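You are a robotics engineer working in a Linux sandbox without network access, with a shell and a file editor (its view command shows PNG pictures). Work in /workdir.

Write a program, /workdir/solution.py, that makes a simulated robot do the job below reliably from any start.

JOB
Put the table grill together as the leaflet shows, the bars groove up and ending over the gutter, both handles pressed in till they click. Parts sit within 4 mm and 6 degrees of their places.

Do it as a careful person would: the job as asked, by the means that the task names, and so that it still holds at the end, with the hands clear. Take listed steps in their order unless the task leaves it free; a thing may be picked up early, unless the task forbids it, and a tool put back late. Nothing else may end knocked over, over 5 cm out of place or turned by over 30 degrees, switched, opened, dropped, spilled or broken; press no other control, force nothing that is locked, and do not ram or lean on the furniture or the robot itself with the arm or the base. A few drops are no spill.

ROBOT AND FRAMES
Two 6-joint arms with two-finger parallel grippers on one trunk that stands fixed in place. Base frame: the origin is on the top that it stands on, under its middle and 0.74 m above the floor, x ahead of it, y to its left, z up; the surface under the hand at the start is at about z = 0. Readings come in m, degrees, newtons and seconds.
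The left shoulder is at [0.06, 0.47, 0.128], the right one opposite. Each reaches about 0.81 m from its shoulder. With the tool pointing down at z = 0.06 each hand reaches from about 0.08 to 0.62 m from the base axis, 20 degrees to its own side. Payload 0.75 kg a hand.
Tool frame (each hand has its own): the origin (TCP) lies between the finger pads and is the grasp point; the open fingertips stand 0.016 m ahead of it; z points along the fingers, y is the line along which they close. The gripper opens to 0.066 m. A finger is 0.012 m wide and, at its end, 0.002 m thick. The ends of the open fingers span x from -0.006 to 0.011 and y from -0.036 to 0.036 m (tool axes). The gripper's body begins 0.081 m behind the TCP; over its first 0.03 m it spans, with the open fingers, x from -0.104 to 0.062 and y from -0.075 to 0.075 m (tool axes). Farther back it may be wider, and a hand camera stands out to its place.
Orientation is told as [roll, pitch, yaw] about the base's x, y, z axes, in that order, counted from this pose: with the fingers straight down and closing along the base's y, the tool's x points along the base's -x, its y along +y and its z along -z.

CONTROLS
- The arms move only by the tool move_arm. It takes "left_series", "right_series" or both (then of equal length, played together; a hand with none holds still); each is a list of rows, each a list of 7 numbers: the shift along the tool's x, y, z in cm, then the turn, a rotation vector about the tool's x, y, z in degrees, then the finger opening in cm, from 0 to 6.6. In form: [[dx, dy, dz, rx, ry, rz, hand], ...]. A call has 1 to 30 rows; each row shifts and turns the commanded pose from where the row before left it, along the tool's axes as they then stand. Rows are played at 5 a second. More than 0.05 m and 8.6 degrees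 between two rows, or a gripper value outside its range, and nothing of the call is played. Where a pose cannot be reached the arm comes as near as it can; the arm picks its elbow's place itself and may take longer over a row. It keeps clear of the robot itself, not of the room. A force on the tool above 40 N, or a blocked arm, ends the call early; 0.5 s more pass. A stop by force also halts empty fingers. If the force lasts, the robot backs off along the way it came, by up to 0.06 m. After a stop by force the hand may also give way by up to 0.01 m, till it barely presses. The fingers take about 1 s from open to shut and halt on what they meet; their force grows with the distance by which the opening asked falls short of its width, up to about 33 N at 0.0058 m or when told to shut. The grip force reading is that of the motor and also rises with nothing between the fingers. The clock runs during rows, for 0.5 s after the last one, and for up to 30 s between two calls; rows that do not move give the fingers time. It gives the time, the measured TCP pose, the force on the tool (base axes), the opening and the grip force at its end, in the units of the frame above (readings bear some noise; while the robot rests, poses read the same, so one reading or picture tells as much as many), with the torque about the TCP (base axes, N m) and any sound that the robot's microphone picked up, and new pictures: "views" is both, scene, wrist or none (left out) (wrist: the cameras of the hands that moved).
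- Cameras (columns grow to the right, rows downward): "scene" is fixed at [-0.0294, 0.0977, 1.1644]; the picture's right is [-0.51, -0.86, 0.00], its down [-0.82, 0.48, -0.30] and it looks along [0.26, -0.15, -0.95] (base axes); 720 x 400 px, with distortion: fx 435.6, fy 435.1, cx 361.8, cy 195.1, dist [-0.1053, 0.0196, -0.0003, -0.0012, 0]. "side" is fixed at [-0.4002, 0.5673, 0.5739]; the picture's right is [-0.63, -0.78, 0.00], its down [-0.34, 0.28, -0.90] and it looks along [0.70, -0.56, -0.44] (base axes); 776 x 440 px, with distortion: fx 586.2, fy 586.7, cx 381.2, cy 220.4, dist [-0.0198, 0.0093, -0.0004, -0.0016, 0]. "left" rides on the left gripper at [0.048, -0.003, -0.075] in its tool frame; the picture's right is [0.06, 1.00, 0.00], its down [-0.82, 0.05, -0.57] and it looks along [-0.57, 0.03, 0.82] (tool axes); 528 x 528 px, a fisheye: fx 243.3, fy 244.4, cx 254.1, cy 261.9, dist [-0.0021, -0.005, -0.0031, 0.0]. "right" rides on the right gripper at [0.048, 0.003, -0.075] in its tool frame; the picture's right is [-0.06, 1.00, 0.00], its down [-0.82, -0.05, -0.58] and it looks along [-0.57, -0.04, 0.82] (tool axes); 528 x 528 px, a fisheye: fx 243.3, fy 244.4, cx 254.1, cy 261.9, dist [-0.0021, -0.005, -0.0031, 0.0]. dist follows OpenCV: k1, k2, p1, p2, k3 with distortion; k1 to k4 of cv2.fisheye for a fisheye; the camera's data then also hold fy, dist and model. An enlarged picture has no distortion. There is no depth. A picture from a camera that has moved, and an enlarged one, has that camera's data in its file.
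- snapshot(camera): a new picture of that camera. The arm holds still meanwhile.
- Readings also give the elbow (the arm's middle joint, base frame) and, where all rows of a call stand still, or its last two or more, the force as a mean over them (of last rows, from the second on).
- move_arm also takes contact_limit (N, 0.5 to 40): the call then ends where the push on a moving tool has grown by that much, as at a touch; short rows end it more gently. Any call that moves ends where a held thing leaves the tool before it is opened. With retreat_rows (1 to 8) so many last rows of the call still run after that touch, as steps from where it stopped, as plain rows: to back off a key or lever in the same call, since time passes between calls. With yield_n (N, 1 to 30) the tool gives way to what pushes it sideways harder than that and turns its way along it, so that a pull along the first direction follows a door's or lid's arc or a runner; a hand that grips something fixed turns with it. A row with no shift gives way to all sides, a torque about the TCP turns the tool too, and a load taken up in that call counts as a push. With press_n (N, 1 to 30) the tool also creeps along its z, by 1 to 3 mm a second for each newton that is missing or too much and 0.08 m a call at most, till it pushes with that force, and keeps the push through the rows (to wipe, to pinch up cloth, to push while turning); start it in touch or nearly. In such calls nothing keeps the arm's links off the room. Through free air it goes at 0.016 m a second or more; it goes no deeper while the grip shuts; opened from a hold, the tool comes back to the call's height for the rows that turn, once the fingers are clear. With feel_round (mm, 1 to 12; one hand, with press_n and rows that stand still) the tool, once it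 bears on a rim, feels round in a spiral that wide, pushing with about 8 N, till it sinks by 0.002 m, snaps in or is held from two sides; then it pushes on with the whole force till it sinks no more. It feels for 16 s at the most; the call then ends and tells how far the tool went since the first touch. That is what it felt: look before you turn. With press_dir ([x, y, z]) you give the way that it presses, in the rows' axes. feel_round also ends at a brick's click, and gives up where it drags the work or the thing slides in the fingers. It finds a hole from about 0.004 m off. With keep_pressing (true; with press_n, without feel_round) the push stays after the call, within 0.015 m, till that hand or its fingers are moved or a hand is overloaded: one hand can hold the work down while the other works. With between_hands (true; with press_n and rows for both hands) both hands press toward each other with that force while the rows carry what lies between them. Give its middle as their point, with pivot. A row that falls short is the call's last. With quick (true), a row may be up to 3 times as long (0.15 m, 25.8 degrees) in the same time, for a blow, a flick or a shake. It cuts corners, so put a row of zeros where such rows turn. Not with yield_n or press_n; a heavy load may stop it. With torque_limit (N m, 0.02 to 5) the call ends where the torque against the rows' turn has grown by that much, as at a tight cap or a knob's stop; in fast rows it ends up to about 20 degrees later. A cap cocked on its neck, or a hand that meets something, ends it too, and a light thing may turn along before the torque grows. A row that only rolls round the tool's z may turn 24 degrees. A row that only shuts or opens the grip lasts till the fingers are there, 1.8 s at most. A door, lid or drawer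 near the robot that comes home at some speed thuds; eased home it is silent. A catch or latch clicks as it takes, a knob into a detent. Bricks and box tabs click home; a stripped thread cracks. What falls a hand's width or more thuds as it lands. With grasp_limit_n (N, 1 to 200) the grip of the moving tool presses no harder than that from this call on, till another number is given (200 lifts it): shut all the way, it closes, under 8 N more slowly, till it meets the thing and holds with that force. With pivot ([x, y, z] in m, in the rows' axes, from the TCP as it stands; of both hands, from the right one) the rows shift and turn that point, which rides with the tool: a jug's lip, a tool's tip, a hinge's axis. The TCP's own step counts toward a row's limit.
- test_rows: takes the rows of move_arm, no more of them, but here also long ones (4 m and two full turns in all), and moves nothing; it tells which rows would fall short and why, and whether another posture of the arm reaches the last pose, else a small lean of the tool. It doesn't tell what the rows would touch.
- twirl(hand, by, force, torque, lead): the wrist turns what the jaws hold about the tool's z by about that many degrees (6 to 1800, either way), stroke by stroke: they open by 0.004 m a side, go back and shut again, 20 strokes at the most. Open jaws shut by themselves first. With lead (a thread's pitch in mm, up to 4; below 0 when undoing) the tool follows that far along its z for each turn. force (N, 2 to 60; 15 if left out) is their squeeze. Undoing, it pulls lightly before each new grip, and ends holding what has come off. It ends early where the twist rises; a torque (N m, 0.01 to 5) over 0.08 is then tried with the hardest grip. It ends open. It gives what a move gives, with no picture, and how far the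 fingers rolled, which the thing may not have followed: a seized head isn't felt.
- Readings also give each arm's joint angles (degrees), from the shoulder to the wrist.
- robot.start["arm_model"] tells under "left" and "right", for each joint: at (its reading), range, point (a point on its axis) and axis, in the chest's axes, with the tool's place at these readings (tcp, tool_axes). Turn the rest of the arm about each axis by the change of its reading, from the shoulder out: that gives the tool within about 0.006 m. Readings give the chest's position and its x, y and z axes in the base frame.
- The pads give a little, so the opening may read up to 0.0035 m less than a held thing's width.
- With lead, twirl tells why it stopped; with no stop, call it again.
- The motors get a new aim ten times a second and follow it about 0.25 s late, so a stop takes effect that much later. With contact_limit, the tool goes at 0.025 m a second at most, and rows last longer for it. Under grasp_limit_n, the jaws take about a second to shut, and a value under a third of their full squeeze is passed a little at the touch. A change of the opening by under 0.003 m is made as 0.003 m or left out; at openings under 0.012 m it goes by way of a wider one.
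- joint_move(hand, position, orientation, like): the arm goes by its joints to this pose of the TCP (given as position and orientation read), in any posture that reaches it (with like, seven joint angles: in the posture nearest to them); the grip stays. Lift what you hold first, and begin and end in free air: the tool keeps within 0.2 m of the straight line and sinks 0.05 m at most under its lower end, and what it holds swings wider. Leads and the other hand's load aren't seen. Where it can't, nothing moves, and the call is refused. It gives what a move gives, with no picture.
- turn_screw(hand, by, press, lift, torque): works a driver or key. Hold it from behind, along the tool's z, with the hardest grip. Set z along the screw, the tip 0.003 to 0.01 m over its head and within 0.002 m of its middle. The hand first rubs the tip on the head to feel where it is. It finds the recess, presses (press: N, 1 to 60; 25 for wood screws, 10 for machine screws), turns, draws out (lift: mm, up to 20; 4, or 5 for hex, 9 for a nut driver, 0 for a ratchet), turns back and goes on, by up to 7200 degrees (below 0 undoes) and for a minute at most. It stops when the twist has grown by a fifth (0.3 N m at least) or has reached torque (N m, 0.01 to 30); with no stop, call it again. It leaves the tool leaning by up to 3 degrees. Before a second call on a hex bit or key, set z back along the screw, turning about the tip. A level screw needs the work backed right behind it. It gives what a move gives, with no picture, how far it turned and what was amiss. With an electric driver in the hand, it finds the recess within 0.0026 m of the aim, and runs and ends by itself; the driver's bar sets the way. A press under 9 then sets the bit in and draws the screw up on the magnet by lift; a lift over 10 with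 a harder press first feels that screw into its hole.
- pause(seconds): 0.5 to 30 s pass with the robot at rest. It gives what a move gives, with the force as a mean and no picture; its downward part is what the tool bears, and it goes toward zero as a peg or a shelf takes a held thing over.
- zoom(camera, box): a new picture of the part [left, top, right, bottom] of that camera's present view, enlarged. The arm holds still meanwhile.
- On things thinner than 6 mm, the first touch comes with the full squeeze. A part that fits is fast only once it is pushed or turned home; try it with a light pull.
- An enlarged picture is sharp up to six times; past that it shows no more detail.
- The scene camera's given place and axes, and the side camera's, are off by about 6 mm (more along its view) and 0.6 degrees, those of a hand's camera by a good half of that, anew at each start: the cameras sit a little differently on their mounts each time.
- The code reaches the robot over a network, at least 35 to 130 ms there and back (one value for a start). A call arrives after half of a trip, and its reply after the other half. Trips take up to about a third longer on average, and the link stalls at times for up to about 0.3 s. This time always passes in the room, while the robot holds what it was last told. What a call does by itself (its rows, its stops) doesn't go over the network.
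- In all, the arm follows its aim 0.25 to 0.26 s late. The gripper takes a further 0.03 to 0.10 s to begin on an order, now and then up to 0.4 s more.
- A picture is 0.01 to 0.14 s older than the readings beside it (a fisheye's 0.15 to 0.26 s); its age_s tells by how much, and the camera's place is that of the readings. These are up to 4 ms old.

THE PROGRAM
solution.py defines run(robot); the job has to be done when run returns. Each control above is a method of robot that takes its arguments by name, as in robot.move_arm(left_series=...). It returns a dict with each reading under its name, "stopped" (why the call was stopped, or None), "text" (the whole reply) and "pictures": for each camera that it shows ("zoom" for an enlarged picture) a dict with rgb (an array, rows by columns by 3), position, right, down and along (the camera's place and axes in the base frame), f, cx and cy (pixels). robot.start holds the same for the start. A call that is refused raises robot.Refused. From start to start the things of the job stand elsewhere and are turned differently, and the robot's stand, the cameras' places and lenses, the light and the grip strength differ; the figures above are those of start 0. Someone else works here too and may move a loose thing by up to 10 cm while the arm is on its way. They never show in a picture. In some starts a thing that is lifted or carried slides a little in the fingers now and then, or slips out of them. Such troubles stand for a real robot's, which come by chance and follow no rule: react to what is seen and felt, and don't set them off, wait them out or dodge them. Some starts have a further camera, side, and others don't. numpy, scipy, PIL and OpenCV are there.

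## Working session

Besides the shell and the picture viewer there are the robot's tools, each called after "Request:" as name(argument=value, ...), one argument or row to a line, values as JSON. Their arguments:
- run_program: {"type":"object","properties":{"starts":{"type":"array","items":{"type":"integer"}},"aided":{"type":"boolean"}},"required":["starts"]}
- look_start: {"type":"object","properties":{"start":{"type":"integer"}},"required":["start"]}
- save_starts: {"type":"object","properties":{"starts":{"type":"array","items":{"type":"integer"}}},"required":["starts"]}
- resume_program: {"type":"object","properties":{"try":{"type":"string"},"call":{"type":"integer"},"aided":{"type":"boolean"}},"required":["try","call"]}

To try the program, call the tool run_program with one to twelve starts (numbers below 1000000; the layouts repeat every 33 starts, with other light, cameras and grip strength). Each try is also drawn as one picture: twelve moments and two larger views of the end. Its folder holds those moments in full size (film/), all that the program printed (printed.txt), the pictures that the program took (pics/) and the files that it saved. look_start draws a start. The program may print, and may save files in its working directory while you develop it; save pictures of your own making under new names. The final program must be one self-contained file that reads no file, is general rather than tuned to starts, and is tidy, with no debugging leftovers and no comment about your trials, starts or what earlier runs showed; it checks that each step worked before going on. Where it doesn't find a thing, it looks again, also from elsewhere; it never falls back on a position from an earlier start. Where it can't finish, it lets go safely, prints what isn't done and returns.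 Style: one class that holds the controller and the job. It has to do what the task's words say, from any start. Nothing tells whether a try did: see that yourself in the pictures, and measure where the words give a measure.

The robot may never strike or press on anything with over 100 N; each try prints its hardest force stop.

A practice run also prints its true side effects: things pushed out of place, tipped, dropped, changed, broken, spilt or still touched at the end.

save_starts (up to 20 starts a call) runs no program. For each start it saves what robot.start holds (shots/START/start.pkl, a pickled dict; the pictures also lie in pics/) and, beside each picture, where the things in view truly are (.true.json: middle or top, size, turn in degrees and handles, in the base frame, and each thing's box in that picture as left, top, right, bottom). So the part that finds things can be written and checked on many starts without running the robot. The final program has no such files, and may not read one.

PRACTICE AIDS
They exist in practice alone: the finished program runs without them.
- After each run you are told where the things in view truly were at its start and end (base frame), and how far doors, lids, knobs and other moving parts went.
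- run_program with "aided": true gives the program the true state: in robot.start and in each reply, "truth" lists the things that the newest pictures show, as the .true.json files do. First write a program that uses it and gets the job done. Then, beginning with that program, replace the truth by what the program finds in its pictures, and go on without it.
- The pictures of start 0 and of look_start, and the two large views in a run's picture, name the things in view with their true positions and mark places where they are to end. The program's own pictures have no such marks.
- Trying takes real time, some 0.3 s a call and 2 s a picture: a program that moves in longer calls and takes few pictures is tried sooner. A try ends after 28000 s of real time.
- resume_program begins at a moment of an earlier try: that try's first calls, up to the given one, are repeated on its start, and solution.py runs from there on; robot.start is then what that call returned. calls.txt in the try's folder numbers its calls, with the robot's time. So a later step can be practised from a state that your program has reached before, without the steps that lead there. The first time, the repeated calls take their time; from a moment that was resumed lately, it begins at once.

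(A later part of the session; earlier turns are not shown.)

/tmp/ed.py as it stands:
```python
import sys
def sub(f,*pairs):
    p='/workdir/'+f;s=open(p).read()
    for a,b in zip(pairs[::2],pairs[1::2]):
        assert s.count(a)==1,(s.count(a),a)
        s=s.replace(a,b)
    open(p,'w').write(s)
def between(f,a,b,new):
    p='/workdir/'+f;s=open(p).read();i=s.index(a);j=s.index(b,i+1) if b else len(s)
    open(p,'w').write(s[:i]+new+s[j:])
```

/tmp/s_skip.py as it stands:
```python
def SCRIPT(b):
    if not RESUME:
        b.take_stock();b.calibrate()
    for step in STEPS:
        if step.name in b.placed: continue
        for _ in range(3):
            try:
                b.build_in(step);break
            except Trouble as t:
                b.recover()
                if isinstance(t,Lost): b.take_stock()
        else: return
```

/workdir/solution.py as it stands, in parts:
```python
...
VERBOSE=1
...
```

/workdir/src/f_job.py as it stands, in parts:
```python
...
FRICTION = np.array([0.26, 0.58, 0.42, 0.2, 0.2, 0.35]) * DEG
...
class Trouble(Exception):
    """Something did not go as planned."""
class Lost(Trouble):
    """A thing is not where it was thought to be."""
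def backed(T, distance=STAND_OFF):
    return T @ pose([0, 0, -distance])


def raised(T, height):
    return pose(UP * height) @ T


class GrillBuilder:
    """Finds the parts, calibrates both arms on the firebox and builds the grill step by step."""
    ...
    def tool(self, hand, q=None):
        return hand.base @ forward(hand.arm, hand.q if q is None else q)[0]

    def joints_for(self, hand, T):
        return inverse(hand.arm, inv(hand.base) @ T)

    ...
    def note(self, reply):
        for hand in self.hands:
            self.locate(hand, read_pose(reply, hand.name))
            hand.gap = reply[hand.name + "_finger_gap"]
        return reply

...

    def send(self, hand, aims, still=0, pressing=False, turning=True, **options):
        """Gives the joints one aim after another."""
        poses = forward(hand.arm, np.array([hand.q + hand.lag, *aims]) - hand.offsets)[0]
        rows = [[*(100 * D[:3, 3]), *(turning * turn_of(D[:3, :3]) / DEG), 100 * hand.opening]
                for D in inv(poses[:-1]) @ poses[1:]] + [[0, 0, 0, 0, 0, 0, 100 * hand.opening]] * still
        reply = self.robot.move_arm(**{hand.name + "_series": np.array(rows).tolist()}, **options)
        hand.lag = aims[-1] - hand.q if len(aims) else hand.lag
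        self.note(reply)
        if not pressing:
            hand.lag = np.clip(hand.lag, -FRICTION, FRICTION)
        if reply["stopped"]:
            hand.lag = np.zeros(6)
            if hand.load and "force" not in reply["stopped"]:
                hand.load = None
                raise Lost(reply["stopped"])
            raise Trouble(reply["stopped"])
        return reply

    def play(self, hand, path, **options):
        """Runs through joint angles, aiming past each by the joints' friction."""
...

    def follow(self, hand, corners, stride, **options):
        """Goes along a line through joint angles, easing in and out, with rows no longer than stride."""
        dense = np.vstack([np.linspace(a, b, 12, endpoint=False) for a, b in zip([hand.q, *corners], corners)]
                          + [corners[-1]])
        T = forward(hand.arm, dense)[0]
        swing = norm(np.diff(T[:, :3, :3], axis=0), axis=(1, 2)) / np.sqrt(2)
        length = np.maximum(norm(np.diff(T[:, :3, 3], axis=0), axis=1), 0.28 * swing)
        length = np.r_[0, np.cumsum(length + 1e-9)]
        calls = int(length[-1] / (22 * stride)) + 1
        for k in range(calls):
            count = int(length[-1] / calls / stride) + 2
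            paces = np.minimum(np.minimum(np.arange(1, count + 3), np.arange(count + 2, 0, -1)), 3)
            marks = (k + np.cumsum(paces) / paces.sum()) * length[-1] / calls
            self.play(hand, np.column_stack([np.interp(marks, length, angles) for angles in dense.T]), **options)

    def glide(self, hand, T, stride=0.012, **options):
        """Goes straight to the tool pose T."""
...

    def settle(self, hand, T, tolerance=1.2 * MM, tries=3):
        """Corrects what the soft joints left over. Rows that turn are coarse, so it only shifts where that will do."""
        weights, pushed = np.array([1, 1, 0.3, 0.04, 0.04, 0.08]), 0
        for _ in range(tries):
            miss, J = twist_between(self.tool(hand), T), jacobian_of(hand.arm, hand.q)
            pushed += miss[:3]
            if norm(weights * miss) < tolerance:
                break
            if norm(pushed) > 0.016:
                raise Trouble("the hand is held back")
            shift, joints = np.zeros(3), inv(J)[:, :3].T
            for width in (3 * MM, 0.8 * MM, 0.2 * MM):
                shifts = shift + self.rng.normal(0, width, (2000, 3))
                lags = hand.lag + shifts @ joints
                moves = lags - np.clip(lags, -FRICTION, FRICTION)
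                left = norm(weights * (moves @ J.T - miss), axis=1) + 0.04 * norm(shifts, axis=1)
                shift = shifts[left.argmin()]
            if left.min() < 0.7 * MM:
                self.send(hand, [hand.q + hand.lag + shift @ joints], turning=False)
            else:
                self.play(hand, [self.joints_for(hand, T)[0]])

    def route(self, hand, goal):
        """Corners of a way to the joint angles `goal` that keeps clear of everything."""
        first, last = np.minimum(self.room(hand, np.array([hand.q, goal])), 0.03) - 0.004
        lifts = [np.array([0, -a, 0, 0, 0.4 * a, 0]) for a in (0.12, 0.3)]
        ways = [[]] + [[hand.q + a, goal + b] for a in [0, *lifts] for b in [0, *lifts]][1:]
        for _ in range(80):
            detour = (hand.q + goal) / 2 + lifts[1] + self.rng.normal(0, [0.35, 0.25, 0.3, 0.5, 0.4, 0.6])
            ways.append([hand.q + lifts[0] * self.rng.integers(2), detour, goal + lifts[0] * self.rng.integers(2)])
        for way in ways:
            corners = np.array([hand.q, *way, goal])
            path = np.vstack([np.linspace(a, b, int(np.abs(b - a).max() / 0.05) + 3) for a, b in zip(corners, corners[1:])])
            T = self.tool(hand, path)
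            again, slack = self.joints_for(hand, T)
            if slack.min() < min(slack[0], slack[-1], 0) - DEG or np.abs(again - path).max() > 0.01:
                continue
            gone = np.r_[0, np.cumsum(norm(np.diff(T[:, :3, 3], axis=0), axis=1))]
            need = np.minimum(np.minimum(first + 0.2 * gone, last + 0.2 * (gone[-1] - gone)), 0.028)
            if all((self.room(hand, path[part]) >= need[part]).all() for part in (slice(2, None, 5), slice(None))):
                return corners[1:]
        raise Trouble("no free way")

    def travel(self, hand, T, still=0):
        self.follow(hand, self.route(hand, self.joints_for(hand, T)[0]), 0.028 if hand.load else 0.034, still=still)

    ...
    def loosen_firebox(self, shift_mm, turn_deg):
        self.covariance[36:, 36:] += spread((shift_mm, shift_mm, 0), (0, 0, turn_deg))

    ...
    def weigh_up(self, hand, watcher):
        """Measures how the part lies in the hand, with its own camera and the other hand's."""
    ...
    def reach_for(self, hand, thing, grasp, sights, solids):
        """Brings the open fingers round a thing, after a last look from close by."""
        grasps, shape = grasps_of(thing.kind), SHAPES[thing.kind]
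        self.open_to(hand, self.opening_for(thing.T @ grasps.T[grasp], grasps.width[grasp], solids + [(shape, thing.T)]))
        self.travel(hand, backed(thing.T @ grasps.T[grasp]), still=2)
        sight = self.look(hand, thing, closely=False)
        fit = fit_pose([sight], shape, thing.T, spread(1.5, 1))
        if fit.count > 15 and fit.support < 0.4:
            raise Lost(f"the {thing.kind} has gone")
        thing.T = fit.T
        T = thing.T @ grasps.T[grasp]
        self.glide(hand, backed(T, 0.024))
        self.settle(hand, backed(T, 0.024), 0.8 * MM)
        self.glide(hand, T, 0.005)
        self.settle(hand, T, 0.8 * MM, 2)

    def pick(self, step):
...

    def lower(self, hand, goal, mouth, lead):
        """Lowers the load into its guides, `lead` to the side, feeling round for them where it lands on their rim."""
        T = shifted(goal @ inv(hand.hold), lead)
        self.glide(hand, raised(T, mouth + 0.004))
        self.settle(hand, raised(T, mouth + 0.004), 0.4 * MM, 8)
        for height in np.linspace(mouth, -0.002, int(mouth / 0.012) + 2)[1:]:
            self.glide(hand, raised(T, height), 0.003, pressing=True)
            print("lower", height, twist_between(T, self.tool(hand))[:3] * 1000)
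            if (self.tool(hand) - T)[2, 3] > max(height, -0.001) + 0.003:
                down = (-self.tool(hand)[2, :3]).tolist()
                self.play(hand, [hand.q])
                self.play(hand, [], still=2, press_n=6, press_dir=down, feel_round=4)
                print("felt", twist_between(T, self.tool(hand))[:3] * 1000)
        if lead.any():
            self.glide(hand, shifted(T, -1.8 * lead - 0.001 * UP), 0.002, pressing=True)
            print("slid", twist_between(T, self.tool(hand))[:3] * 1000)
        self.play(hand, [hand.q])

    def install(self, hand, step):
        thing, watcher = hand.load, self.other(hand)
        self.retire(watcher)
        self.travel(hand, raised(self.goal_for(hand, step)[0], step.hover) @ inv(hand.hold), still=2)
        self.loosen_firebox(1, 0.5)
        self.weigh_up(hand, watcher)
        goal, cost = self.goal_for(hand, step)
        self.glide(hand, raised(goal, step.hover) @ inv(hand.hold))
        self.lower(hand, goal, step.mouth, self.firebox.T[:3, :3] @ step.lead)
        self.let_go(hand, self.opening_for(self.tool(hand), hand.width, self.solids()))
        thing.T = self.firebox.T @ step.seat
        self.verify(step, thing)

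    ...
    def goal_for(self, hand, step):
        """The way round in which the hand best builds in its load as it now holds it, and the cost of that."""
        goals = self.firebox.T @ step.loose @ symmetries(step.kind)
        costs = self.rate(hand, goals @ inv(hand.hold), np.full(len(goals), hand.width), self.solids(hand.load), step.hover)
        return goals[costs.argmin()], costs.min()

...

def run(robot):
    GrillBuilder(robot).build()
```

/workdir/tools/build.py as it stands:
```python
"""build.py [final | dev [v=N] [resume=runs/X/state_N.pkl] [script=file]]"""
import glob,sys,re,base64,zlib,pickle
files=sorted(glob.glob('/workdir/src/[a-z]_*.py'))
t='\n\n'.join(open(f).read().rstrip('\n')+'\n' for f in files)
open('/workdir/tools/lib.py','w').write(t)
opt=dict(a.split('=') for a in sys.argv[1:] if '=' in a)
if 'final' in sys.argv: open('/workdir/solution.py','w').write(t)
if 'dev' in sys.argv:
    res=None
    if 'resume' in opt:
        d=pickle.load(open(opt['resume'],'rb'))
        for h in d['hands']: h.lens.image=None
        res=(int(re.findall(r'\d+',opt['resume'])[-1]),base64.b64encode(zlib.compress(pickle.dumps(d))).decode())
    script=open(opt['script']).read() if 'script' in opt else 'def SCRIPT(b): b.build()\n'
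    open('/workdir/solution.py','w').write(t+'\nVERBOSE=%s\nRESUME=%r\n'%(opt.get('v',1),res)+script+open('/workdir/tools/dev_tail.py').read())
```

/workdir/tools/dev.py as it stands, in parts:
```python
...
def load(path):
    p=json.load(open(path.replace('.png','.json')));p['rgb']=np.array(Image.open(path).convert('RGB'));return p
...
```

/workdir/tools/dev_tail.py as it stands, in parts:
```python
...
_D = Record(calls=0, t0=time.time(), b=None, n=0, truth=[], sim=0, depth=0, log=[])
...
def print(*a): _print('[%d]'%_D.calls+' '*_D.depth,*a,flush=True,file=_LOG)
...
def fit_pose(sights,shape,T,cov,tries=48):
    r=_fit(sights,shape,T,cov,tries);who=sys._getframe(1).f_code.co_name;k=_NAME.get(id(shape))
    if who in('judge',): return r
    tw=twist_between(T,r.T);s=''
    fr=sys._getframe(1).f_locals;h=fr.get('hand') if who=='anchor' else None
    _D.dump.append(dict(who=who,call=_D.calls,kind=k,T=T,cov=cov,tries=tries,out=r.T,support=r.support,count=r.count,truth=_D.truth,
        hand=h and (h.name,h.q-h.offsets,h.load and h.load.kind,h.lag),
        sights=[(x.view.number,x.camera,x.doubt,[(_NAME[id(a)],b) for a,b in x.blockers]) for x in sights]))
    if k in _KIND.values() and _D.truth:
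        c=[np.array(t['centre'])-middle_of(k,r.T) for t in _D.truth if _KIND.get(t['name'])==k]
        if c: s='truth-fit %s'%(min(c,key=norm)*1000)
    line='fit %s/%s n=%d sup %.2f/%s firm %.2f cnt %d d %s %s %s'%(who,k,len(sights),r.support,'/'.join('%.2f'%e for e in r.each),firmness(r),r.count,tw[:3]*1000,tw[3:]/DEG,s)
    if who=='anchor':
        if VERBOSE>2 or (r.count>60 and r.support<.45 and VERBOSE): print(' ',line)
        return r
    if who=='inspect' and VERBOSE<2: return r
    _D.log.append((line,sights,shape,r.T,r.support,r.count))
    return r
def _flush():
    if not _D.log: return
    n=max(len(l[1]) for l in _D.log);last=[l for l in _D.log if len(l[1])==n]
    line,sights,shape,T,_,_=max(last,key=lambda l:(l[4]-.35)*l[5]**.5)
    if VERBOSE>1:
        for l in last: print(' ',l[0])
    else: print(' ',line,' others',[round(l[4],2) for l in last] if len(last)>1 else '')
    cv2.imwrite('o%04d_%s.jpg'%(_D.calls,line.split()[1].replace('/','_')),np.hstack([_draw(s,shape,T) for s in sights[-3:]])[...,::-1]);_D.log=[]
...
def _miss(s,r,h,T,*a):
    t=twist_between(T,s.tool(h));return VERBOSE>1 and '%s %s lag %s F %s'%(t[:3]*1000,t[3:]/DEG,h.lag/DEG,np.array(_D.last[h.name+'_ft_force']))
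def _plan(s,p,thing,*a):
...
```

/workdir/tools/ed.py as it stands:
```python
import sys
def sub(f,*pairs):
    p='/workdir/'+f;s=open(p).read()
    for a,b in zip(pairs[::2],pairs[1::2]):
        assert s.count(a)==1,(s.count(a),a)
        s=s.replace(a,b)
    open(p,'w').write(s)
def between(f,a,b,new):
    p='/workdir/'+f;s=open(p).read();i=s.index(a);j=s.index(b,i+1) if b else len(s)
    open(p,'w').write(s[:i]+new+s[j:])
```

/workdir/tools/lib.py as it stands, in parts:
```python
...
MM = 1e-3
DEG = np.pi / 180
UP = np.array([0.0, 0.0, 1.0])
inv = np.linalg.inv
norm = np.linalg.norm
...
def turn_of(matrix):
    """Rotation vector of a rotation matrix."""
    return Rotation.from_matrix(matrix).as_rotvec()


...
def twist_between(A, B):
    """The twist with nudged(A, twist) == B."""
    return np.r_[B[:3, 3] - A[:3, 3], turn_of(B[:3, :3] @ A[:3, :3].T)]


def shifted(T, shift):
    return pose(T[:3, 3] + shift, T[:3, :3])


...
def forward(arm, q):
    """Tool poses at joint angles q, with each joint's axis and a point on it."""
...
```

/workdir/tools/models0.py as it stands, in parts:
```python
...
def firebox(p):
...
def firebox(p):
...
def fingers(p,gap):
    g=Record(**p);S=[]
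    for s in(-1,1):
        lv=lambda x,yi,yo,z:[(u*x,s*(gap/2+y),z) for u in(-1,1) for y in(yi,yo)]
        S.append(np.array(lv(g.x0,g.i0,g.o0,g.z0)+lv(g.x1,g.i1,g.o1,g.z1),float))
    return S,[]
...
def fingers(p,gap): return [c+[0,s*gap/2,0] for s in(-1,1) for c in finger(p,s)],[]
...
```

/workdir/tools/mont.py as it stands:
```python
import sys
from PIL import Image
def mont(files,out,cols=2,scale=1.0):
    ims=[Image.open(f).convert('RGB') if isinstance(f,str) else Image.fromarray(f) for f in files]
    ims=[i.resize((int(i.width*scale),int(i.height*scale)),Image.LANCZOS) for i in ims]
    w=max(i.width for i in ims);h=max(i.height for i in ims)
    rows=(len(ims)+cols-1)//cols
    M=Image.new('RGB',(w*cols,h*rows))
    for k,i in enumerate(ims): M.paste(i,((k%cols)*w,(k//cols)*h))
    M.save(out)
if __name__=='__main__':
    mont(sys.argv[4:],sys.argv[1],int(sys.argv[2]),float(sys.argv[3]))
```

```bash
cd /workdir
cat > /tmp/e1.py <<'EOF'
import sys; sys.path.insert(0,'/workdir/tools')
from ed import *
f='src/f_job.py'
between(f,'    def send(self','    def follow(self','''    def play(self, hand, path, still=0, pressing=False, **options):
        """Runs through joint angles, aiming past each by the joints' friction."""
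        q, lag, aims = hand.q, np.clip(hand.lag, -FRICTION, FRICTION), [hand.q + hand.lag]
        for target in path:
            moves, way = np.abs(target - q) > 0.08 * DEG, np.sign(target - q)
            q, lag = np.where(moves, target, q), np.where(moves, way * np.maximum(way * lag, 0.85 * FRICTION), lag)
            aims.append(q + lag)
        poses = forward(hand.arm, np.array(aims + aims[-1:] * still) - hand.offsets)[0]
        rows = [[*(100 * D[:3, 3]), *(turn_of(D[:3, :3]) / DEG), 100 * hand.opening]
                for D in inv(poses[:-1]) @ poses[1:]]
        reply = self.robot.move_arm(**{hand.name + "_series": np.round(rows, 5).tolist()}, **options)
        hand.lag = aims[-1] - hand.q
        self.note(reply)
        if not pressing:
            hand.lag = np.clip(hand.lag, -FRICTION, FRICTION)
        if reply["stopped"]:
            hand.lag = np.zeros(6)
            if hand.load and "force" not in reply["stopped"]:
                hand.load = None
                raise Lost(reply["stopped"])
            raise Trouble(reply["stopped"])
        return reply

''')
between(f,'    def settle(self','    def route(self','''    def settle(self, hand, T, tolerance=1.0 * MM, tries=3):
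        """Corrects what the soft joints left over, sideways more finely than along the fingers."""
        pushed = np.zeros(3)
        for _ in range(tries):
            miss = twist_between(self.tool(hand), T)
            pushed += miss[:3]
            if norm(miss * [1, 1, 0.4, 0.04, 0.04, 0.08]) < tolerance:
                break
            if norm(pushed) > 0.018:
                raise Trouble("the hand is held back")
            self.play(hand, [hand.q + 0.85 * (self.joints_for(hand, T)[0] - hand.q)])

''')
sub(f,'''        self.settle(hand, backed(T, 0.024), 0.8 * MM)
        self.glide(hand, T, 0.005)
        self.settle(hand, T, 0.8 * MM, 2)
''','''        self.settle(hand, backed(T, 0.024), 1.3 * MM)
        self.glide(hand, T, 0.005)
        self.settle(hand, T, 1.3 * MM, 2)
''')
between(f,'    def lower(self','    def install(self','''    def lower(self, hand, goal, mouth, lead):
        """Lowers the load into its guides, `lead` to the side, feeling round for them where it lands on their rim."""
        T = shifted(goal @ inv(hand.hold), lead)
        self.glide(hand, raised(T, mouth + 0.009))
        for height in (0.006, 0.004, 0.002):
            self.settle(hand, raised(T, mouth + height), 0.7 * MM, 1)
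        print("above", twist_between(T, self.tool(hand))[:3] * 1000)
        for height in np.linspace(mouth, -0.002, int(mouth / 0.012) + 2)[1:]:
            self.glide(hand, raised(T, height), 0.003, pressing=True)
            print("lower", height, twist_between(T, self.tool(hand))[:3] * 1000)
            if (self.tool(hand) - T)[2, 3] > max(height, -0.001) + 0.003:
                down = (-self.tool(hand)[2, :3]).tolist()
                self.play(hand, [], still=2, press_n=6, press_dir=down, feel_round=4)
                print("felt", twist_between(T, self.tool(hand))[:3] * 1000)
        if lead.any():
            self.glide(hand, shifted(T, -1.8 * lead - 0.001 * UP), 0.002, pressing=True)
            print("slid", twist_between(T, self.tool(hand))[:3] * 1000)
        self.play(hand, [hand.q])

''')
sub(f,'''        goal, cost = self.goal_for(hand, step)
        self.glide(hand, raised(goal, step.hover) @ inv(hand.hold))
''','''        self.glide(hand, raised(goal, step.hover) @ inv(hand.hold))
''','''        self.travel(hand, raised(self.goal_for(hand, step)[0], step.hover) @ inv(hand.hold), still=2)
        self.loosen_firebox(1, 0.5)
        self.weigh_up(hand, watcher)
''','''        within = inv(self.firebox.T) @ self.goal_for(hand, step)[0]
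        self.travel(hand, raised(self.firebox.T @ within, step.hover) @ inv(hand.hold), still=2)
        self.loosen_firebox(1, 0.5)
        self.weigh_up(hand, watcher)
        goal = self.firebox.T @ within
''')
EOF
python3 /tmp/e1.py; python3 tools/build.py dev v=1 resume=runs/014_start0/state_0053.pkl script=/tmp/s_skip.py
```

```text
(no output)
```

Request:
resume_program(
  try="014_start0",
  call=53,
  aided=true,
)

```text
start 0: the program ran to its end; ended at 474 s after 198 calls; force stops 0; side effects: none; picture: runs/019_start0/film.png
truly, at the start (base frame, m): grill firebox middle [0.232, -0.052, 0.051], turned 10.0 degrees; fire brick middle [0.289, -0.236, 0.01], turned -3.0 degrees; fire brick middle [0.167, -0.317, 0.01], turned 0.0 degrees; ember pan middle [0.338, -0.515, 0.01], turned -50.0 degrees; grease cup middle [0.438, -0.044, 0.017], turned 95.0 degrees; grease gutter middle [0.557, -0.311, 0.009], turned -108.0 degrees; notched rail middle [0.46, 0.25, 0.02], turned -90.0 degrees; notched rail middle [0.546, 0.283, 0.015], turned -74.0 degrees; grooved grill bar middle [0.438, 0.437, 0.009], turned -89.0 degrees; grooved grill bar middle [0.315, 0.307, 0.019], turned -90.0 degrees; grooved grill bar middle [0.315, 0.269, 0.019], turned -90.0 degrees; grooved grill bar middle [0.315, 0.231, 0.019], turned -90.0 degrees; grooved grill bar middle [0.315, 0.193, 0.019], turned -90.0 degrees; grooved grill bar middle [0.315, 0.155, 0.019], turned -90.0 degrees; wooden grill handle middle [0.522, 0.06, 0.007], turned 81.0 degrees; wooden grill handle middle [0.584, -0.125, 0.011], turned -119.0 degrees
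truly, at the end (base frame, m): grill firebox middle [0.232, -0.055, 0.051], turned 10.0 degrees; fire brick middle [0.235, -0.067, 0.042], turned 10.0 degrees; fire brick middle [0.22, 0.003, 0.042], turned -170.0 degrees; ember pan middle [0.229, -0.035, 0.062], turned 10.0 degrees; grease cup middle [0.438, -0.044, 0.017], turned 95.0 degrees; grease gutter middle [0.557, -0.311, 0.009], turned -108.0 degrees; notched rail middle [0.46, 0.25, 0.02], turned -90.0 degrees; notched rail middle [0.546, 0.283, 0.015], turned -74.0 degrees; grooved grill bar middle [0.438, 0.437, 0.009], turned -89.0 degrees; grooved grill bar middle [0.315, 0.307, 0.019], turned -90.0 degrees; grooved grill bar middle [0.315, 0.269, 0.019], turned -90.0 degrees; grooved grill bar middle [0.315, 0.231, 0.019], turned -90.0 degrees; grooved grill bar middle [0.315, 0.193, 0.019], turned -90.0 degrees; grooved grill bar middle [0.315, 0.155, 0.019], turned -90.0 degrees; wooden grill handle middle [0.522, 0.06, 0.007], turned 81.0 degrees; wooden grill handle middle [0.584, -0.125, 0.011], turned -119.0 degrees
```

```bash
cd /workdir && cut -c1-200 runs/019_start0/dev.txt
```

```text
[53] pick brick 1
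[57]    fit refit/brick n=2 sup 0.91/0.89/0.89 firm 0.84 cnt 124 d [-0.1  0.  -1.3] [ 0.8 -0.1  0. ] truth-fit [-1.2 -1.7  1.6]  others [np.float64(0.9), np.float64(0.91)]
[57]  plan_pick brick brick 1 right cost 2.3 at [-0. -0. 23.] z [ 0.  0. -1.]
[60]    fit reach_for/brick n=1 sup 0.91/0.88 firm 0.78 cnt 50 d [0.2 0.2 0.4] [-0.2  0.2  0.1] truth-fit [-1.5 -1.9  1.2]  others 
[64]  close_on right brick gap 49.6
[65] install right brick 1
[70]    fit weigh_up/brick n=2 sup 0.78/0.86/0.70 firm 0.72 cnt 95 d [-0.1 -1.6  1.1] [-0.2 -0.2 -0. ] truth-fit [ 0.4 -1.   0.7]  others [np.float64(0.78), np.float64(0.78)]
[75]  above [ 0.4 -0.6  7.8]
[76]  lower -0.002 [ 0.5 -1.2  0.8]
[77]  slid [0.4 1.  1. ]
[83]    fit verify/brick n=2 sup 0.97/0.92/0.95 firm 0.94 cnt 80 d [ 0.5  0.6 -0.6] [-0.6  0.1 -0. ] truth-fit [-0.2 -1.9  0.6]  others 
[83]  verify brick 1 brick off seat [ 0.6  0.6 -0.6] [-0.6  0.2 -0. ]
[83] build_in brick 1 saved t=165 real 62
[83] pick brick 2
[91]    fit refit/brick n=2 sup 0.84/0.88/0.78 firm 0.75 cnt 122 d [-0.2  0.9  0.5] [-0.5 -0.3  0.3] truth-fit [-1.  -2.1  0.3]  others [np.float64(0.9), np.float64(0.84)]
[91]  plan_pick brick brick 2 right cost 16.1 at [25.1 -0.  23.1] z [-0.6  0.  -0.8]
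[94]    fit reach_for/brick n=1 sup 0.89/0.87 firm 0.84 cnt 49 d [ 0.4 -0.7 -0.9] [ 0.2  0.4 -0.4] truth-fit [-1.5 -1.4  1.2]  others 
[97]  close_on right brick gap 49.6
[98] hand_over right 
[104]    fit weigh_up/brick n=2 sup 0.85/0.88/0.78 firm 0.79 cnt 100 d [-0.2 -1.  -0.8] [-0.5  0.2  1.5] truth-fit [-1.9 -2.1  0.3]  others [np.float64(0.85), np.float64(0.84)]
[107]    fit reach_for/brick n=1 sup 0.83/0.81 firm 0.67 cnt 43 d [-0.9 -1.1  1. ] [-0.  -0.2 -0.3] truth-fit [-1.  -0.6 -0.4]  others 
[111]  close_on left brick gap 49.8
[114] hand_over left 
[120]    fit weigh_up/brick n=2 sup 0.91/0.87/0.90 firm 0.87 cnt 92 d [0.2 1.3 1.5] [ 0.4 -0.7 -1.1] truth-fit [-0.6 -1.6  0.4]  others [np.float64(0.91), np.float64(0.91)]
[123]    fit reach_for/brick n=1 sup 0.85/0.83 firm 0.71 cnt 43 d [-0.1  0.8  0.6] [-0.6 -0.  -0.1] truth-fit [-1.5 -3.  -1.3]  others 
[126]  close_on right brick gap 49.6
[129] install right brick 2
[135]    fit weigh_up/brick n=2 sup 0.77/0.81/0.72 firm 0.75 cnt 102 d [ 0.8 -0.4  0.2] [-0.5 -0.2  0.1] truth-fit [-0.9 -1.8 -0.1]  others [np.float64(0.77), np.float64(0.77)]
[140]  above [-0.6 -0.4  7.8]
[141]  lower -0.002 [ 0.5  0.5 -0.2]
[142]  slid [ 0.2 -1.5 -0.1]
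[148]    fit verify/brick n=2 sup 0.95/0.90/0.92 firm 0.75 cnt 69 d [-2.   1.2 -0.7] [ 1.1  0.1 -0. ] truth-fit [ 0.  -1.   0.7]  others 
[148]  verify brick 2 brick off seat [-1.8  1.5 -0.7] [ 1.1 -0.1 -0. ]
[148] build_in brick 2 saved t=286 real 219
[148] pick ember pan
[154]    fit refit/pan n=2 sup 0.78/0.80/0.75 firm 0.77 cnt 372 d [-1.   0.4 -0.9] [ 1.8 -1.6  0.2] truth-fit [-1.6 -1.6  1.4]  others [np.float64(0.8), np.float64(0.78)]
[154]  plan_pick pan ember pan right cost 0.4 at [ -1.4 -44.6  22.3] z [ 0.2  0.  -1. ]
[158]    fit reach_for/pan n=1 sup 0.71/0.70 firm 0.63 cnt 108 d [-0.1  0.2  0. ] [-0.   0.3 -0.1] truth-fit [-1.5 -1.8  1.3]  others 
[164]  close_on right pan gap 1.6
[165] install right ember pan
[171]    fit weigh_up/pan n=2 sup 0.72/0.80/0.69 firm 0.72 cnt 204 d [ 1.   0.  -7.2] [ 1.4 -0.   0.2] truth-fit [-1.5 -1.8  0.3]  others [np.float64(0.72), np.float64(0.72)]
[176]  above [ 0.1  0.3 51.4]
[177]  lower 0.0388 [ 0.8 -0.6 40.7]
[178]  lower 0.0286 [ 1.1  0.3 32.5]
[179]    TEXT ['the right tool went since the first touch: [0.0018, -0.0051, -0.0003]']
[179]  felt [ 2.8 -4.2 -0.1]
[180]  lower 0.0184 [ 1.1 -7.1 14.8]
[181]  lower 0.008199999999999999 [ 2.9 -6.3  9.1]
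[182]  lower -0.002 [ 1.1 -7.2  0.3]
[188]    fit verify/pan n=2 sup 0.80/0.80/0.79 firm 0.77 cnt 252 d [-0.9 -3.2 -0.3] [-0.5  0.  -0. ] truth-fit [ 0.3 -2.1  0.8]  others 
[188]  TROUBLE the pan does not sit right ['verify']
[188] recover 
[188] pick ember pan
[194]    fit refit/pan n=2 sup 0.76/0.74/0.77 firm 0.74 cnt 339 d [1.9 0.5 0.1] [0.6 0.4 0.3] truth-fit [-1.7 -2.5  0.7]  others [np.float64(0.78), np.float64(0.76)]
[194]  plan_pick pan ember pan left cost 0.5 at [ 0.  44.6 21.5] z [ 0. -0. -1.]
[199]    fit refit/pan n=2 sup 0.83/0.83/0.83 firm 0.80 cnt 334 d [-0.4 -0.5  0.3] [-0.1 -0.8 -0.1] truth-fit [-1.2 -2.   0.4]  others [np.float64(0.84), np.float64(0.83)]
[199]  plan_pick pan ember pan left cost 0.5 at [ 0.  44.6 21.5] z [ 0. -0. -1.]
[203]    fit reach_for/pan n=1 sup 0.81/0.80 firm 0.72 cnt 92 d [-1.  -0.4 -0.4] [-0.5  0.3 -0.2] truth-fit [-0.2 -1.7  0.8]  others 
[210]  close_on left pan gap 1.6
[211] install left ember pan
[215]    fit weigh_up/pan n=2 sup 0.74/0.70/0.74 firm 0.70 cnt 209 d [-1.   3.7 -0.1] [ 1.3 -0.  -0. ] truth-fit [-1.3 -1.3 -0.3]  others [np.float64(0.74), np.float64(0.74)]
[220]  above [ 0.5  1.  50.6]
[221]  lower 0.0388 [-0.1 -1.  41.2]
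[222]  lower 0.0286 [ 0.4 -2.4 34.9]
[223]    TEXT ['the left tool went since the first touch: [0.0, -0.0002, -0.006]', 'stopped in row 2 (left hand): it sank and bears again, or is held from two sides; the commanded pose is now the meas
[223]  TROUBLE stopped in row 2 (left hand): it sank and bears again, or is held from two sides; the commanded pose is now the measured one ['install', 'lower', 'play']
[223] recover 
[225] take_stock 
[240] pick ember pan
[240]  TROUBLE no pan is to be seen ['pick', 'choose']
[240] recover 
[240] take_stock 
[251] END sim 462 real 478
```

```bash
cd /workdir && ls runs/019_start0/*.pkl && cat > /tmp/e1.py <<'EOF'
import sys; sys.path.insert(0,'/workdir/tools')
from ed import *
f='src/f_job.py'
sub(f,'''        if reply["stopped"]:
            hand.lag = np.zeros(6)
            if hand.load and "force" not in reply["stopped"]:
                hand.load = None
                raise Lost(reply["stopped"])
            raise Trouble(reply["stopped"])
        return reply
''','''        if reply["stopped"] or "press_n" in options:
            hand.lag = np.zeros(6)
        if hand.load and hand.gap < max(hand.width - 0.006, 0.4 * hand.width):
            kind, hand.load = hand.load.kind, None
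            raise Lost(f"the {kind} has slipped out of the fingers")
        if reply["stopped"] and not options:
            raise Trouble(reply["stopped"])
        return reply
''',
'''        print("above", twist_between(T, self.tool(hand))[:3] * 1000)
''','',
'''            print("lower", height, twist_between(T, self.tool(hand))[:3] * 1000)
''','',
'''                print("felt", twist_between(T, self.tool(hand))[:3] * 1000)
''','',
'''            print("slid", twist_between(T, self.tool(hand))[:3] * 1000)
''','')
sub('tools/dev_tail.py','''def run(robot):
''','''_play=GrillBuilder.play
def _play2(s,h,path,**kw):
    fr=sys._getframe(1)
    while fr and fr.f_code.co_name not in('lower','press_home'): fr=fr.f_back
    q0,l0=h.q.copy(),h.lag.copy()
    try: return _play(s,h,path,**kw)
    finally:
        if fr and 'T' in fr.f_locals:
            T=fr.f_locals['T'];A=s.firebox.T[:3,:3].T;t=twist_between(T,s.tool(h))
            want=twist_between(T,s.tool(h,path[-1])) if len(path) else t*0
            m='%s want %s at %s %s F %s'%(''.join(k[0] for k in kw),A@want[:3]*1000,A@t[:3]*1000,A@t[3:]/DEG,A@_D.last[h.name+'_ft_force'])
            if VERBOSE>2 and len(path): m+=' ask %s got %s lag %s'%((path[-1]-q0)/DEG,(h.q-q0)/DEG,h.lag/DEG)
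            if VERBOSE>1 or kw: print(' ',m)
GrillBuilder.play=_play2
def run(robot):
''',"if VERBOSE>2 or (r.count>60","if VERBOSE>3 or (r.count>60","[round(l[4],2) for l in last]","[round(float(l[4]),2) for l in last]","if VERBOSE>1:\n        for l in last","if VERBOSE>3:\n        for l in last",
"return VERBOSE>1 and '%s %s lag","return VERBOSE>3 and '%s %s lag","if who=='inspect' and VERBOSE<2","if who=='inspect' and VERBOSE<4")
EOF
python3 /tmp/e1.py; sed -i 's/for _ in range(3):/for _ in range(2):/' /tmp/s_skip.py; python3 tools/build.py dev v=3 resume=runs/019_start0/state_0148.pkl script=/tmp/s_skip.py
```

```text
runs/019_start0/dump.pkl
runs/019_start0/state_0083.pkl
runs/019_start0/state_0148.pkl
```

Request:
resume_program(
  try="019_start0",
  call=148,
  aided=true,
)

```text
start 0: the program ran to its end; ended at 598 s after 162 calls; force stops 0; side effects: none; picture: runs/020_start0/film.png
truly, at the start (base frame, m): grill firebox middle [0.232, -0.052, 0.051], turned 10.0 degrees; fire brick middle [0.289, -0.236, 0.01], turned -3.0 degrees; fire brick middle [0.167, -0.317, 0.01], turned 0.0 degrees; ember pan middle [0.338, -0.515, 0.01], turned -50.0 degrees; grease cup middle [0.438, -0.044, 0.017], turned 95.0 degrees; grease gutter middle [0.557, -0.311, 0.009], turned -108.0 degrees; notched rail middle [0.46, 0.25, 0.02], turned -90.0 degrees; notched rail middle [0.546, 0.283, 0.015], turned -74.0 degrees; grooved grill bar middle [0.438, 0.437, 0.009], turned -89.0 degrees; grooved grill bar middle [0.315, 0.307, 0.019], turned -90.0 degrees; grooved grill bar middle [0.315, 0.269, 0.019], turned -90.0 degrees; grooved grill bar middle [0.315, 0.231, 0.019], turned -90.0 degrees; grooved grill bar middle [0.315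, 0.193, 0.019], turned -90.0 degrees; grooved grill bar middle [0.315, 0.155, 0.019], turned -90.0 degrees; wooden grill handle middle [0.522, 0.06, 0.007], turned 81.0 degrees; wooden grill handle middle [0.584, -0.125, 0.011], turned -119.0 degrees
truly, at the end (base frame, m): grill firebox middle [0.232, -0.052, 0.051], turned 10.0 degrees; fire brick middle [0.235, -0.064, 0.042], turned 10.0 degrees; fire brick middle [0.221, 0.007, 0.042], turned -170.0 degrees; ember pan middle [0.226, -0.031, 0.062], turned 10.0 degrees; grease gutter middle [0.246, -0.127, 0.075], turned -170.0 degrees; notched rail middle [0.46, 0.25, 0.02], turned -90.0 degrees; notched rail middle [0.225, 0.026, 0.087], turned -170.0 degrees; grooved grill bar middle [0.438, 0.437, 0.009], turned -89.0 degrees; grooved grill bar middle [0.315, 0.307, 0.019], turned -90.0 degrees; grooved grill bar middle [0.315, 0.269, 0.019], turned -90.0 degrees; grooved grill bar middle [0.315, 0.231, 0.019], turned -90.0 degrees; grooved grill bar middle [0.315, 0.193, 0.019], turned -90.0 degrees; grooved grill bar middle [0.315, 0.155, 0.019], turned -90.0 degrees; wooden grill handle middle [0.522, 0.06, 0.007], turned 81.0 degrees; wooden grill handle middle [0.584, -0.125, 0.011], turned -119.0 degrees
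```

```bash
cd /workdir && cut -c1-230 runs/020_start0/dev.txt | head -70
```

```text
[148] pick ember pan
[154]    fit refit/pan n=2 sup 0.77/0.78/0.76 firm 0.75 cnt 371 d [-1.   0.5 -1.1] [ 1.8 -1.6  0.3] truth-fit [-1.6 -1.7  1.6]  others [0.78, 0.77]
[154]  plan_pick pan ember pan right cost 0.4 at [ -1.4 -44.6  22.3] z [ 0.2  0.  -1. ]
[158]    fit reach_for/pan n=1 sup 0.72/0.71 firm 0.51 cnt 105 d [-0.1  0.1  0. ] [-0.1  0.5 -0.1] truth-fit [-1.6 -1.8  1.6]  others 
[163]  close_on right pan gap 1.6
[164] install right ember pan
[170]    fit weigh_up/pan n=2 sup 0.74/0.70/0.74 firm 0.72 cnt 163 d [ 1.5 -0.4  0.7] [ 0.5  0.1 -0.3] truth-fit [-1.1 -1.  -0.3]  others [0.73, 0.74]
[172]     want [-0. -0. 58.] at [ 0.   0.3 53.1] [-0.7  0.4 -0.1] F [ 2.8  5.6 -2.2] ask [-0.  -1.5  3.9  0.3 -3.1 -1. ] got [-0.  -0.6  3.3  0.3 -2.6 -0.8] lag [-0.2 -0.6  0.4  0.1 -0.2 -0.3]
[173]     want [ 0.   0.1 54.7] at [-0.5  0.2 54.2] [0.  0.3 0.3] F [ 2.6  6.4 -3.8] ask [-0.  -0.7  1.  -0.  -0.9 -0.2] got [-0.  -0.7  1.1  0.1 -1.  -0.6] lag [-0.2 -0.6  0.3 -0.  -0.1  0. ]
[174]     want [-0.1  0.  53.2] at [-0.9  0.  53.5] [0.2 0.2 0.2] F [ 2.6  6.2 -2. ] ask [ 0.  -0.1  0.4 -0.2 -0.4  0.2] got [ 0.  -0.3  0.7  0.  -0.6  0.1] lag [-0.2 -0.4 -0.  -0.2  0.1  0.3]
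[175]     want [-0.1  0.  51.4] at [ 1.4  0.6 52.3] [ 0.5 -0.5  0. ] F [ 1.5  2.  -3.2] ask [ 0.   0.2  0.1 -0.2 -0.2  0.1] got [-0.  -0.1  0.3 -0.5 -0.8  0.1] lag [-0.2  0.6 -0.3  0.1  0.2  0.3]
[176]    p want [-0.  -0.  38.8] at [ 0.1 -1.3 39.3] [ 0.  -0.2  0. ] F [ 0.4  2.4 -3. ] ask [ 0.   0.4  1.9  0.2 -1.6 -0.2] got [ 0.  -0.   2.5  0.  -2.  -0.3] lag [-0.2  1.  -0.3  0.3  0.2 -0.2]
[177]    p want [-0.  -0.  28.6] at [ 0.3 -1.3 31.1] [ 0.1 -0.3 -0.2] F [ 1.8  1.6 -2.8] ask [ 0.   0.7  0.9  0.2 -1.4 -0.2] got [-0.   0.1  1.5 -0.  -1.7 -0.1] lag [-0.2  1.1 -0.2  0.3  0.1 -0.4]
[178]    p want [-0.  -0.  18.4] at [ 0.2 -0.9 23.5] [ 0.4 -0.4 -0.1] F [ 0.5  1.  -2.7] ask [ 0.   0.9  0.9  0.2 -1.5 -0.4] got [ 0.   0.   1.4  0.1 -1.7 -0.3] lag [-0.2  1.4 -0.2  0.3  0.2 -0.4]
[179]    TEXT ['the right tool went since the first touch: [-0.0015, -0.0038, -0.0003]']
[179]    sppf want [0. 0. 0.] at [-1.8 -4.2 -0.3] [ 0.5 -0.6  0. ] F [2.8 0.9 7.2]
[180]    p want [-0.  -0.   8.2] at [-1.8 -3.6 -0.4] [-0.7  0.2 -0. ] F [-1.4 -4.7 -1.1] ask [-0.   1.3 -4.   0.2  3.4  0.5] got [ 0.   1.3 -2.2 -0.   2.3  0.4] lag [-0.   0.5 -2.1  0.3  1.2  0.4]
[181]    p want [ 0.  0. -2.] at [-1.6 -1.5 -0.2] [-0.1  0.2 -0.1] F [-0.3 -3.7 11.1] ask [-0.   0.5 -0.5  0.2 -0.6 -0.2] got [-0.   0.  -0.1  0.3 -0.4 -0. ] lag [-0.   0.9 -0.8 -0.  -0.3 -0.4]
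[182]     want [-1.6 -1.5 -0.2] at [-1.7 -1.4 -0.2] [ 0.   0.1 -0.1] F [ 0.7 -2.6 11.3] ask [0. 0. 0. 0. 0. 0.] got [ 0.  -0.1  0.2 -0.  -0.2  0. ] lag [-0.   0.6 -0.4  0.   0.  -0.3]
[187]    fit verify/pan n=2 sup 0.78/0.75/0.81 firm 0.74 cnt 245 d [-2.4 -1.7 -0.3] [-0.4  0.1 -0.2] truth-fit [-1.1 -1.8  0.8]  others 
[187]  verify ember pan pan off seat [-2.7 -1.3 -0.3] [-0.4  0.2 -0.2]
[187] build_in ember pan saved t=368 real 308
[187] pick grease cup
[193]    fit refit/cup n=2 sup 0.78/0.79/0.73 firm 0.75 cnt 95 d [-0.   0.6 -0. ] [ 1.3  1.  -0.1] truth-fit [-1.2 -2.1 -0. ]  others [0.83, 0.78]
[193]  plan_pick cup grease cup right cost 2.6 at [ 0.9 -2.6 31.1] z [-0.1  0.3 -0.9]
[198]    fit reach_for/cup n=1 sup 0.92/0.89 firm 0.85 cnt 36 d [-0.2 -0.2  1. ] [ 0.1 -0.  -0. ] truth-fit [-1.  -1.9 -1.1]  others 
[203]  close_on right cup gap 34.4
[204] install right grease cup
[209]    fit weigh_up/cup n=2 sup 0.81/0.88/0.70 firm 0.83 cnt 64 d [ 0.1 -2.4 -0.3] [-3.7 -0.7 -2.2] truth-fit [-1.3 -0.3 -0.8]  others [0.79, 0.81]
[211]     want [-0.  -0.  16.2] at [ 1.2  1.  17.4] [ 0.2  0.  -0.1] F [1.2 0.8 1.1] ask [ -0.1   5.4   9.5   2.6 -13.7  -6.4] got [ -0.2   5.5   9.2   2.8 -13.5  -6.3] lag [-0.2  0.5  0.4  0.  -0.2 -0.3]
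[212]     want [ 0.2  0.2 13.8] at [ 0.   0.4 13. ] [ 0.1  0.1 -0.1] F [0.6 0.4 0.3] ask [ 0.   0.1  0.5 -0.1 -0.5 -0.2] got [ 0.1  0.2  0.6  0.  -0.7 -0.2] lag [-0.2  0.4  0.3 -0.  -0.  -0.3]
[213]     want [ 0.   0.1 11.5] at [-0.6 -0.2 11.1] [ 0.1  0.1 -0.1] F [ 1.3  0.2 -0.6] ask [-0.   0.1  0.1 -0.  -0.2 -0.2] got [-0.   0.   0.4  0.1 -0.4 -0.2] lag [-0.2  0.6  0.1 -0.1 -0.  -0.3]
[214]     want [-0.1 -0.   9.5] at [-0.1 -0.2  8.7] [ 0.   0.1 -0.1] F [0.7 0.5 1.1] ask [ 0.   0.2 -0.1 -0.1 -0.1 -0.1] got [-0.   0.3 -0.   0.1 -0.2 -0.2] lag [-0.2  0.5  0.1 -0.2 -0.1 -0.3]
[215]    p want [ 0.  0. -2.] at [ 0.7 -0.2  1.5] [ 0.2 -0.3 -0.3] F [-0.1 -0.9  7. ] ask [ 0.1  1.   0.7  0.3 -1.6 -0.9] got [-0.   0.5  0.8  0.3 -1.7 -0.6] lag [-0.2  0.9  0.2  0.1 -0.1 -0.5]
[216]     want [ 0.7 -0.2  1.5] at [ 0.7 -0.1  1.5] [ 0.3 -0.3 -0.3] F [-0.6 -0.3  5. ] ask [0. 0. 0. 0. 0. 0.] got [-0.   0.   0.   0.1 -0.  -0.1] lag [-0.1  0.6  0.2 -0.  -0.1 -0.3]
[221]    fit verify/cup n=2 sup 0.88/0.71/0.89 firm 0.85 cnt 48 d [-0.2 -0.2  1.4] [0.8 0.2 0. ] truth-fit [-0.2 -1.7 -0.9]  others 
[221]  verify grease cup cup off seat [-0.3 -0.2  1.4] [0.8 0.1 0. ]
[221] build_in grease cup saved t=425 real 377
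[221] pick gutter
[227]    fit refit/gutter n=2 sup 0.72/0.77/0.66 firm 0.68 cnt 301 d [-1.7  0.6 -0.7] [ 0.5  1.7 -0.1] truth-fit [-0.9 -2.   1.3]  others [0.78, 0.69, 0.71, 0.72, 0.65, 0.69]
[227]  plan_pick gutter gutter right cost 0.2 at [  0.  -12.5  21.5] z [ 0. -0. -1.]
[231]    fit reach_for/gutter n=1 sup 0.81/0.80 firm 0.68 cnt 122 d [-0.3 -0.1 -0.6] [0.  1.1 0.1] truth-fit [-0.8 -1.9  1.9]  others 
[234]  close_on right gutter gap 1.3
[235] install right gutter
[242]    fit weigh_up/gutter n=2 sup 0.85/0.73/0.88 firm 0.77 cnt 162 d [0.1 0.6 0.3] [3.7 0.  0.1] truth-fit [-0.7 -1.5  0.8]  others [0.85, 0.85]
[244]     want [-0. -0. 17.] at [ 1.9  1.4 18.7] [ 0.2 -0.4 -0.2] F [ 0.5  0.7 -0.5] ask [ 0.1  2.4  4.2  0.  -7.4  0.1] got [ 0.   2.5  3.8 -0.1 -7.4  0.3] lag [-0.2  0.5  0.4  0.  -0.2  0. ]
[245]     want [ 0.3  0.2 14.7] at [ 1.  -0.  14.5] [-0.2 -0.  -0.2] F [ 0.3 -0.  -0.3] ask [ 0.   0.2  0.6  0.1 -0.4 -0.2] got [-0.   0.3  0.4  0.  -0.2 -0. ] lag [-0.2  0.3  0.4  0.2 -0.2 -0.3]
[246]     want [ 0.1  0.  12.4] at [-0.1  0.2 10.9] [ 0.1  0.1 -0. ] F [ 0.9  0.8 -0.2] ask [ 0.  -0.   0.5  0.1 -0.6 -0.2] got [ 0.   0.1  0.7  0.3 -0.9 -0.2] lag [-0.2  0.2  0.2  0.1  0.1 -0.3]
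[247]    p want [ 0.  0. -2.] at [0.6 0.5 4.1] [ 0.2 -0.1 -0.2] F [-3.  -5.1 14.3] ask [ 0.   1.   1.3 -0.2 -2.3  0.1] got [ 0.   0.5  0.7 -0.1 -1.4  0.2] lag [-0.2  0.9  0.9 -0.2 -1.   0.1]
[248]    TEXT ['the right tool went since the first touch: [0.0001, -0.0022, -0.0045]']
[248]    sppf want [0. 0. 0.] at [ 0.3 -1.6 -0.2] [ 0.3 -3.7  0.8] F [-2.7 -0.8  7.5]
[249]     want [ 0.3 -1.6 -0.2] at [ 0.3 -1.6 -0.2] [ 0.2 -3.7  0.8] F [-1.9 -0.5  9.6] ask [0. 0. 0. 0. 0. 0.] got [ 0.   0.  -0.1 -0.1  0.1  0.1] lag [-0.  -0.   0.1  0.1 -0.1 -0.1]
[254]    fit verify/gutter n=2 sup 0.77/0.73/0.77 firm 0.66 cnt 127 d [ 2.4  0.7 -0.5] [-0.1 -0.1  0.1] truth-fit [-2.2 -1.8  0.8]  others 
[254]  verify gutter gutter off seat [ 2.5  0.3 -0.5] [-0.1 -0.   0.1]
[254] build_in gutter saved t=502 real 478
[254] pick upper rail
[261]    fit refit/rail n=2 sup 0.73/0.75/0.69 firm 0.72 cnt 184 d [-0.7 -1.4 -0.4] [-0.9  2.7  0.1] truth-fit [-0.7 -1.5  0.6]  others [0.76, 0.37, 0.34, 0.73, 0.3, 0.36]
[261]  plan_pick rail upper rail left cost 0.0 at [ 0.  0. 25.] z [ 0. -0. -1.]
[265]    fit reach_for/rail n=1 sup 0.87/0.86 firm 0.80 cnt 94 d [0.4 0.2 0.4] [ 0.3 -0.4 -0.2] truth-fit [-1.  -1.6  0.3]  others 
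[270]  close_on left rail gap 3.5
[271] install left upper rail
[277]    fit weigh_up/rail n=2 sup 0.79/0.71/0.80 firm 0.76 cnt 114 d [ 0.6  2.3 -0.7] [-0.8  0.2 -0.4] truth-fit [-1.  -0.6 -0.6]  others [0.79, 0.72]
[279]     want [-0. -0. 27.] at [-0.  -1.5 30.3] [-0.7 -0.   0.3] F [ 0.2 -1.7 -0.2] ask [ 0.4  0.7  1.8 -0.4 -2.3  0.1] got [ 0.4  0.5  1.6 -0.5 -2.4 -0.1] lag [ 0.2  0.6  0.4 -0.1  0.   0.3]
[280]     want [-0.  -0.2 24.9] at [ 0.3  0.1 22.1] [0.5 0.2 0.1] F [-0.9  2.8 -1.9] ask [-0.   0.3  0.5  0.1 -0.3  0.2] got [ 0.1  0.8  0.4  0.  -0.   0.2] lag [ 0.1  0.1  0.4  0.2 -0.2  0.3]
[281]     want [ 0.   0.  20.3] at [ 0.6 -0.9 18.7] [ 0.1  0.1 -0.1] F [-0.3 -3.1  1.6] ask [-0.1 -0.2  0.7  0.1 -0.9  0. ] got [ 0.   0.1  0.6  0.  -1.   0.2] lag [ 0.1 -0.6  0.4  0.2 -0.1  0.1]
[282]    p want [-0. -0.  8.] at [ 0.7 -1.4 18.4] [-1.1 -0.2  0.1] F [-1.1  2.2 12.5] ask [-0.1  0.2  1.8  0.1 -2.1 -0.2] got [-0.  -0.7  1.2  0.1 -1.6 -0.3] lag [ 0.2  1.3  1.   0.1 -0.6 -0.2]
[283]    TEXT ['the left tool went since the first touch: [0.007, 0.0008, -0.0291]', 'stopped in row 2 (left hand): it sank and bears again, or is held from two sides; the commanded pose is now the measured one']
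[283]    sppf want [0. 0. 0.] at [  8.   -1.7 -10.4] [-1.5 -3.2  2.2] F [-0.1 -0.8  0.8]
[284]    p want [ 0.  0. -2.] at [ 5.1  2.4 -5.5] [ 0.6 -0.5  0.4] F [ 0.8  2.6 -3. ] ask [ 0.3  0.3 -2.2 -3.1  3.8  3.4] got [ 0.7  0.5 -1.9 -2.5  3.8  3.3] lag [-0.2  0.2 -0.7 -0.8  0.2  0.4]
[285]     want [ 5.1  2.4 -5.5] at [ 5.1  2.5 -5.4] [ 0.6 -0.5  0.4] F [ 0.3  0.9 -4. ] ask [0. 0. 0. 0. 0. 0.] got [ 0. -0.  0.  0.  0.  0.] lag [-0.2  0.3 -0.4 -0.2  0.2  0.3]
```

```bash
cd /workdir && cut -c1-200 runs/020_start0/dev.txt | tail -n +71; ls runs/020_start0/*.jpg runs/020_start0/*.pkl | tail -12
```

```text
[290]    fit verify/rail n=2 sup 0.48/0.69/0.33 firm 0.26 cnt 161 d [-3.5 -0.8 -1.6] [ 0.5 -2.   0.4] truth-fit [ 9.6  0.4 -9.4]  others 
[290]  TROUBLE the rail does not sit right ['verify']
[290] recover 
[290] pick upper rail
[296]    fit refit/rail n=1 sup 0.69/0.68 firm 0.50 cnt 100 d [8.  4.6 0.7] [-0.6 -2.6 -1.9] truth-fit [  2.3  -4.3 -10.1]  others [0.69, 0.43]
[296]  TROUBLE the rail has gone ['inspect']
[296] recover 
[296] take_stock 
[310] END sim 598 real 622
runs/020_start0/o0227_refit_gutter.jpg
runs/020_start0/o0231_reach_for_gutter.jpg
runs/020_start0/o0242_weigh_up_gutter.jpg
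runs/020_start0/o0254_verify_gutter.jpg
runs/020_start0/o0261_refit_rail.jpg
runs/020_start0/o0265_reach_for_rail.jpg
runs/020_start0/o0277_weigh_up_rail.jpg
runs/020_start0/o0290_verify_rail.jpg
runs/020_start0/o0296_refit_rail.jpg
runs/020_start0/state_0187.pkl
runs/020_start0/state_0221.pkl
runs/020_start0/state_0254.pkl
```

```bash
cd /workdir && python3 tools/mont.py /tmp/m20a.png 1 1 runs/020_start0/o0277_weigh_up_rail.jpg runs/020_start0/o0290_verify_rail.jpg
```

```text
(no output)
```

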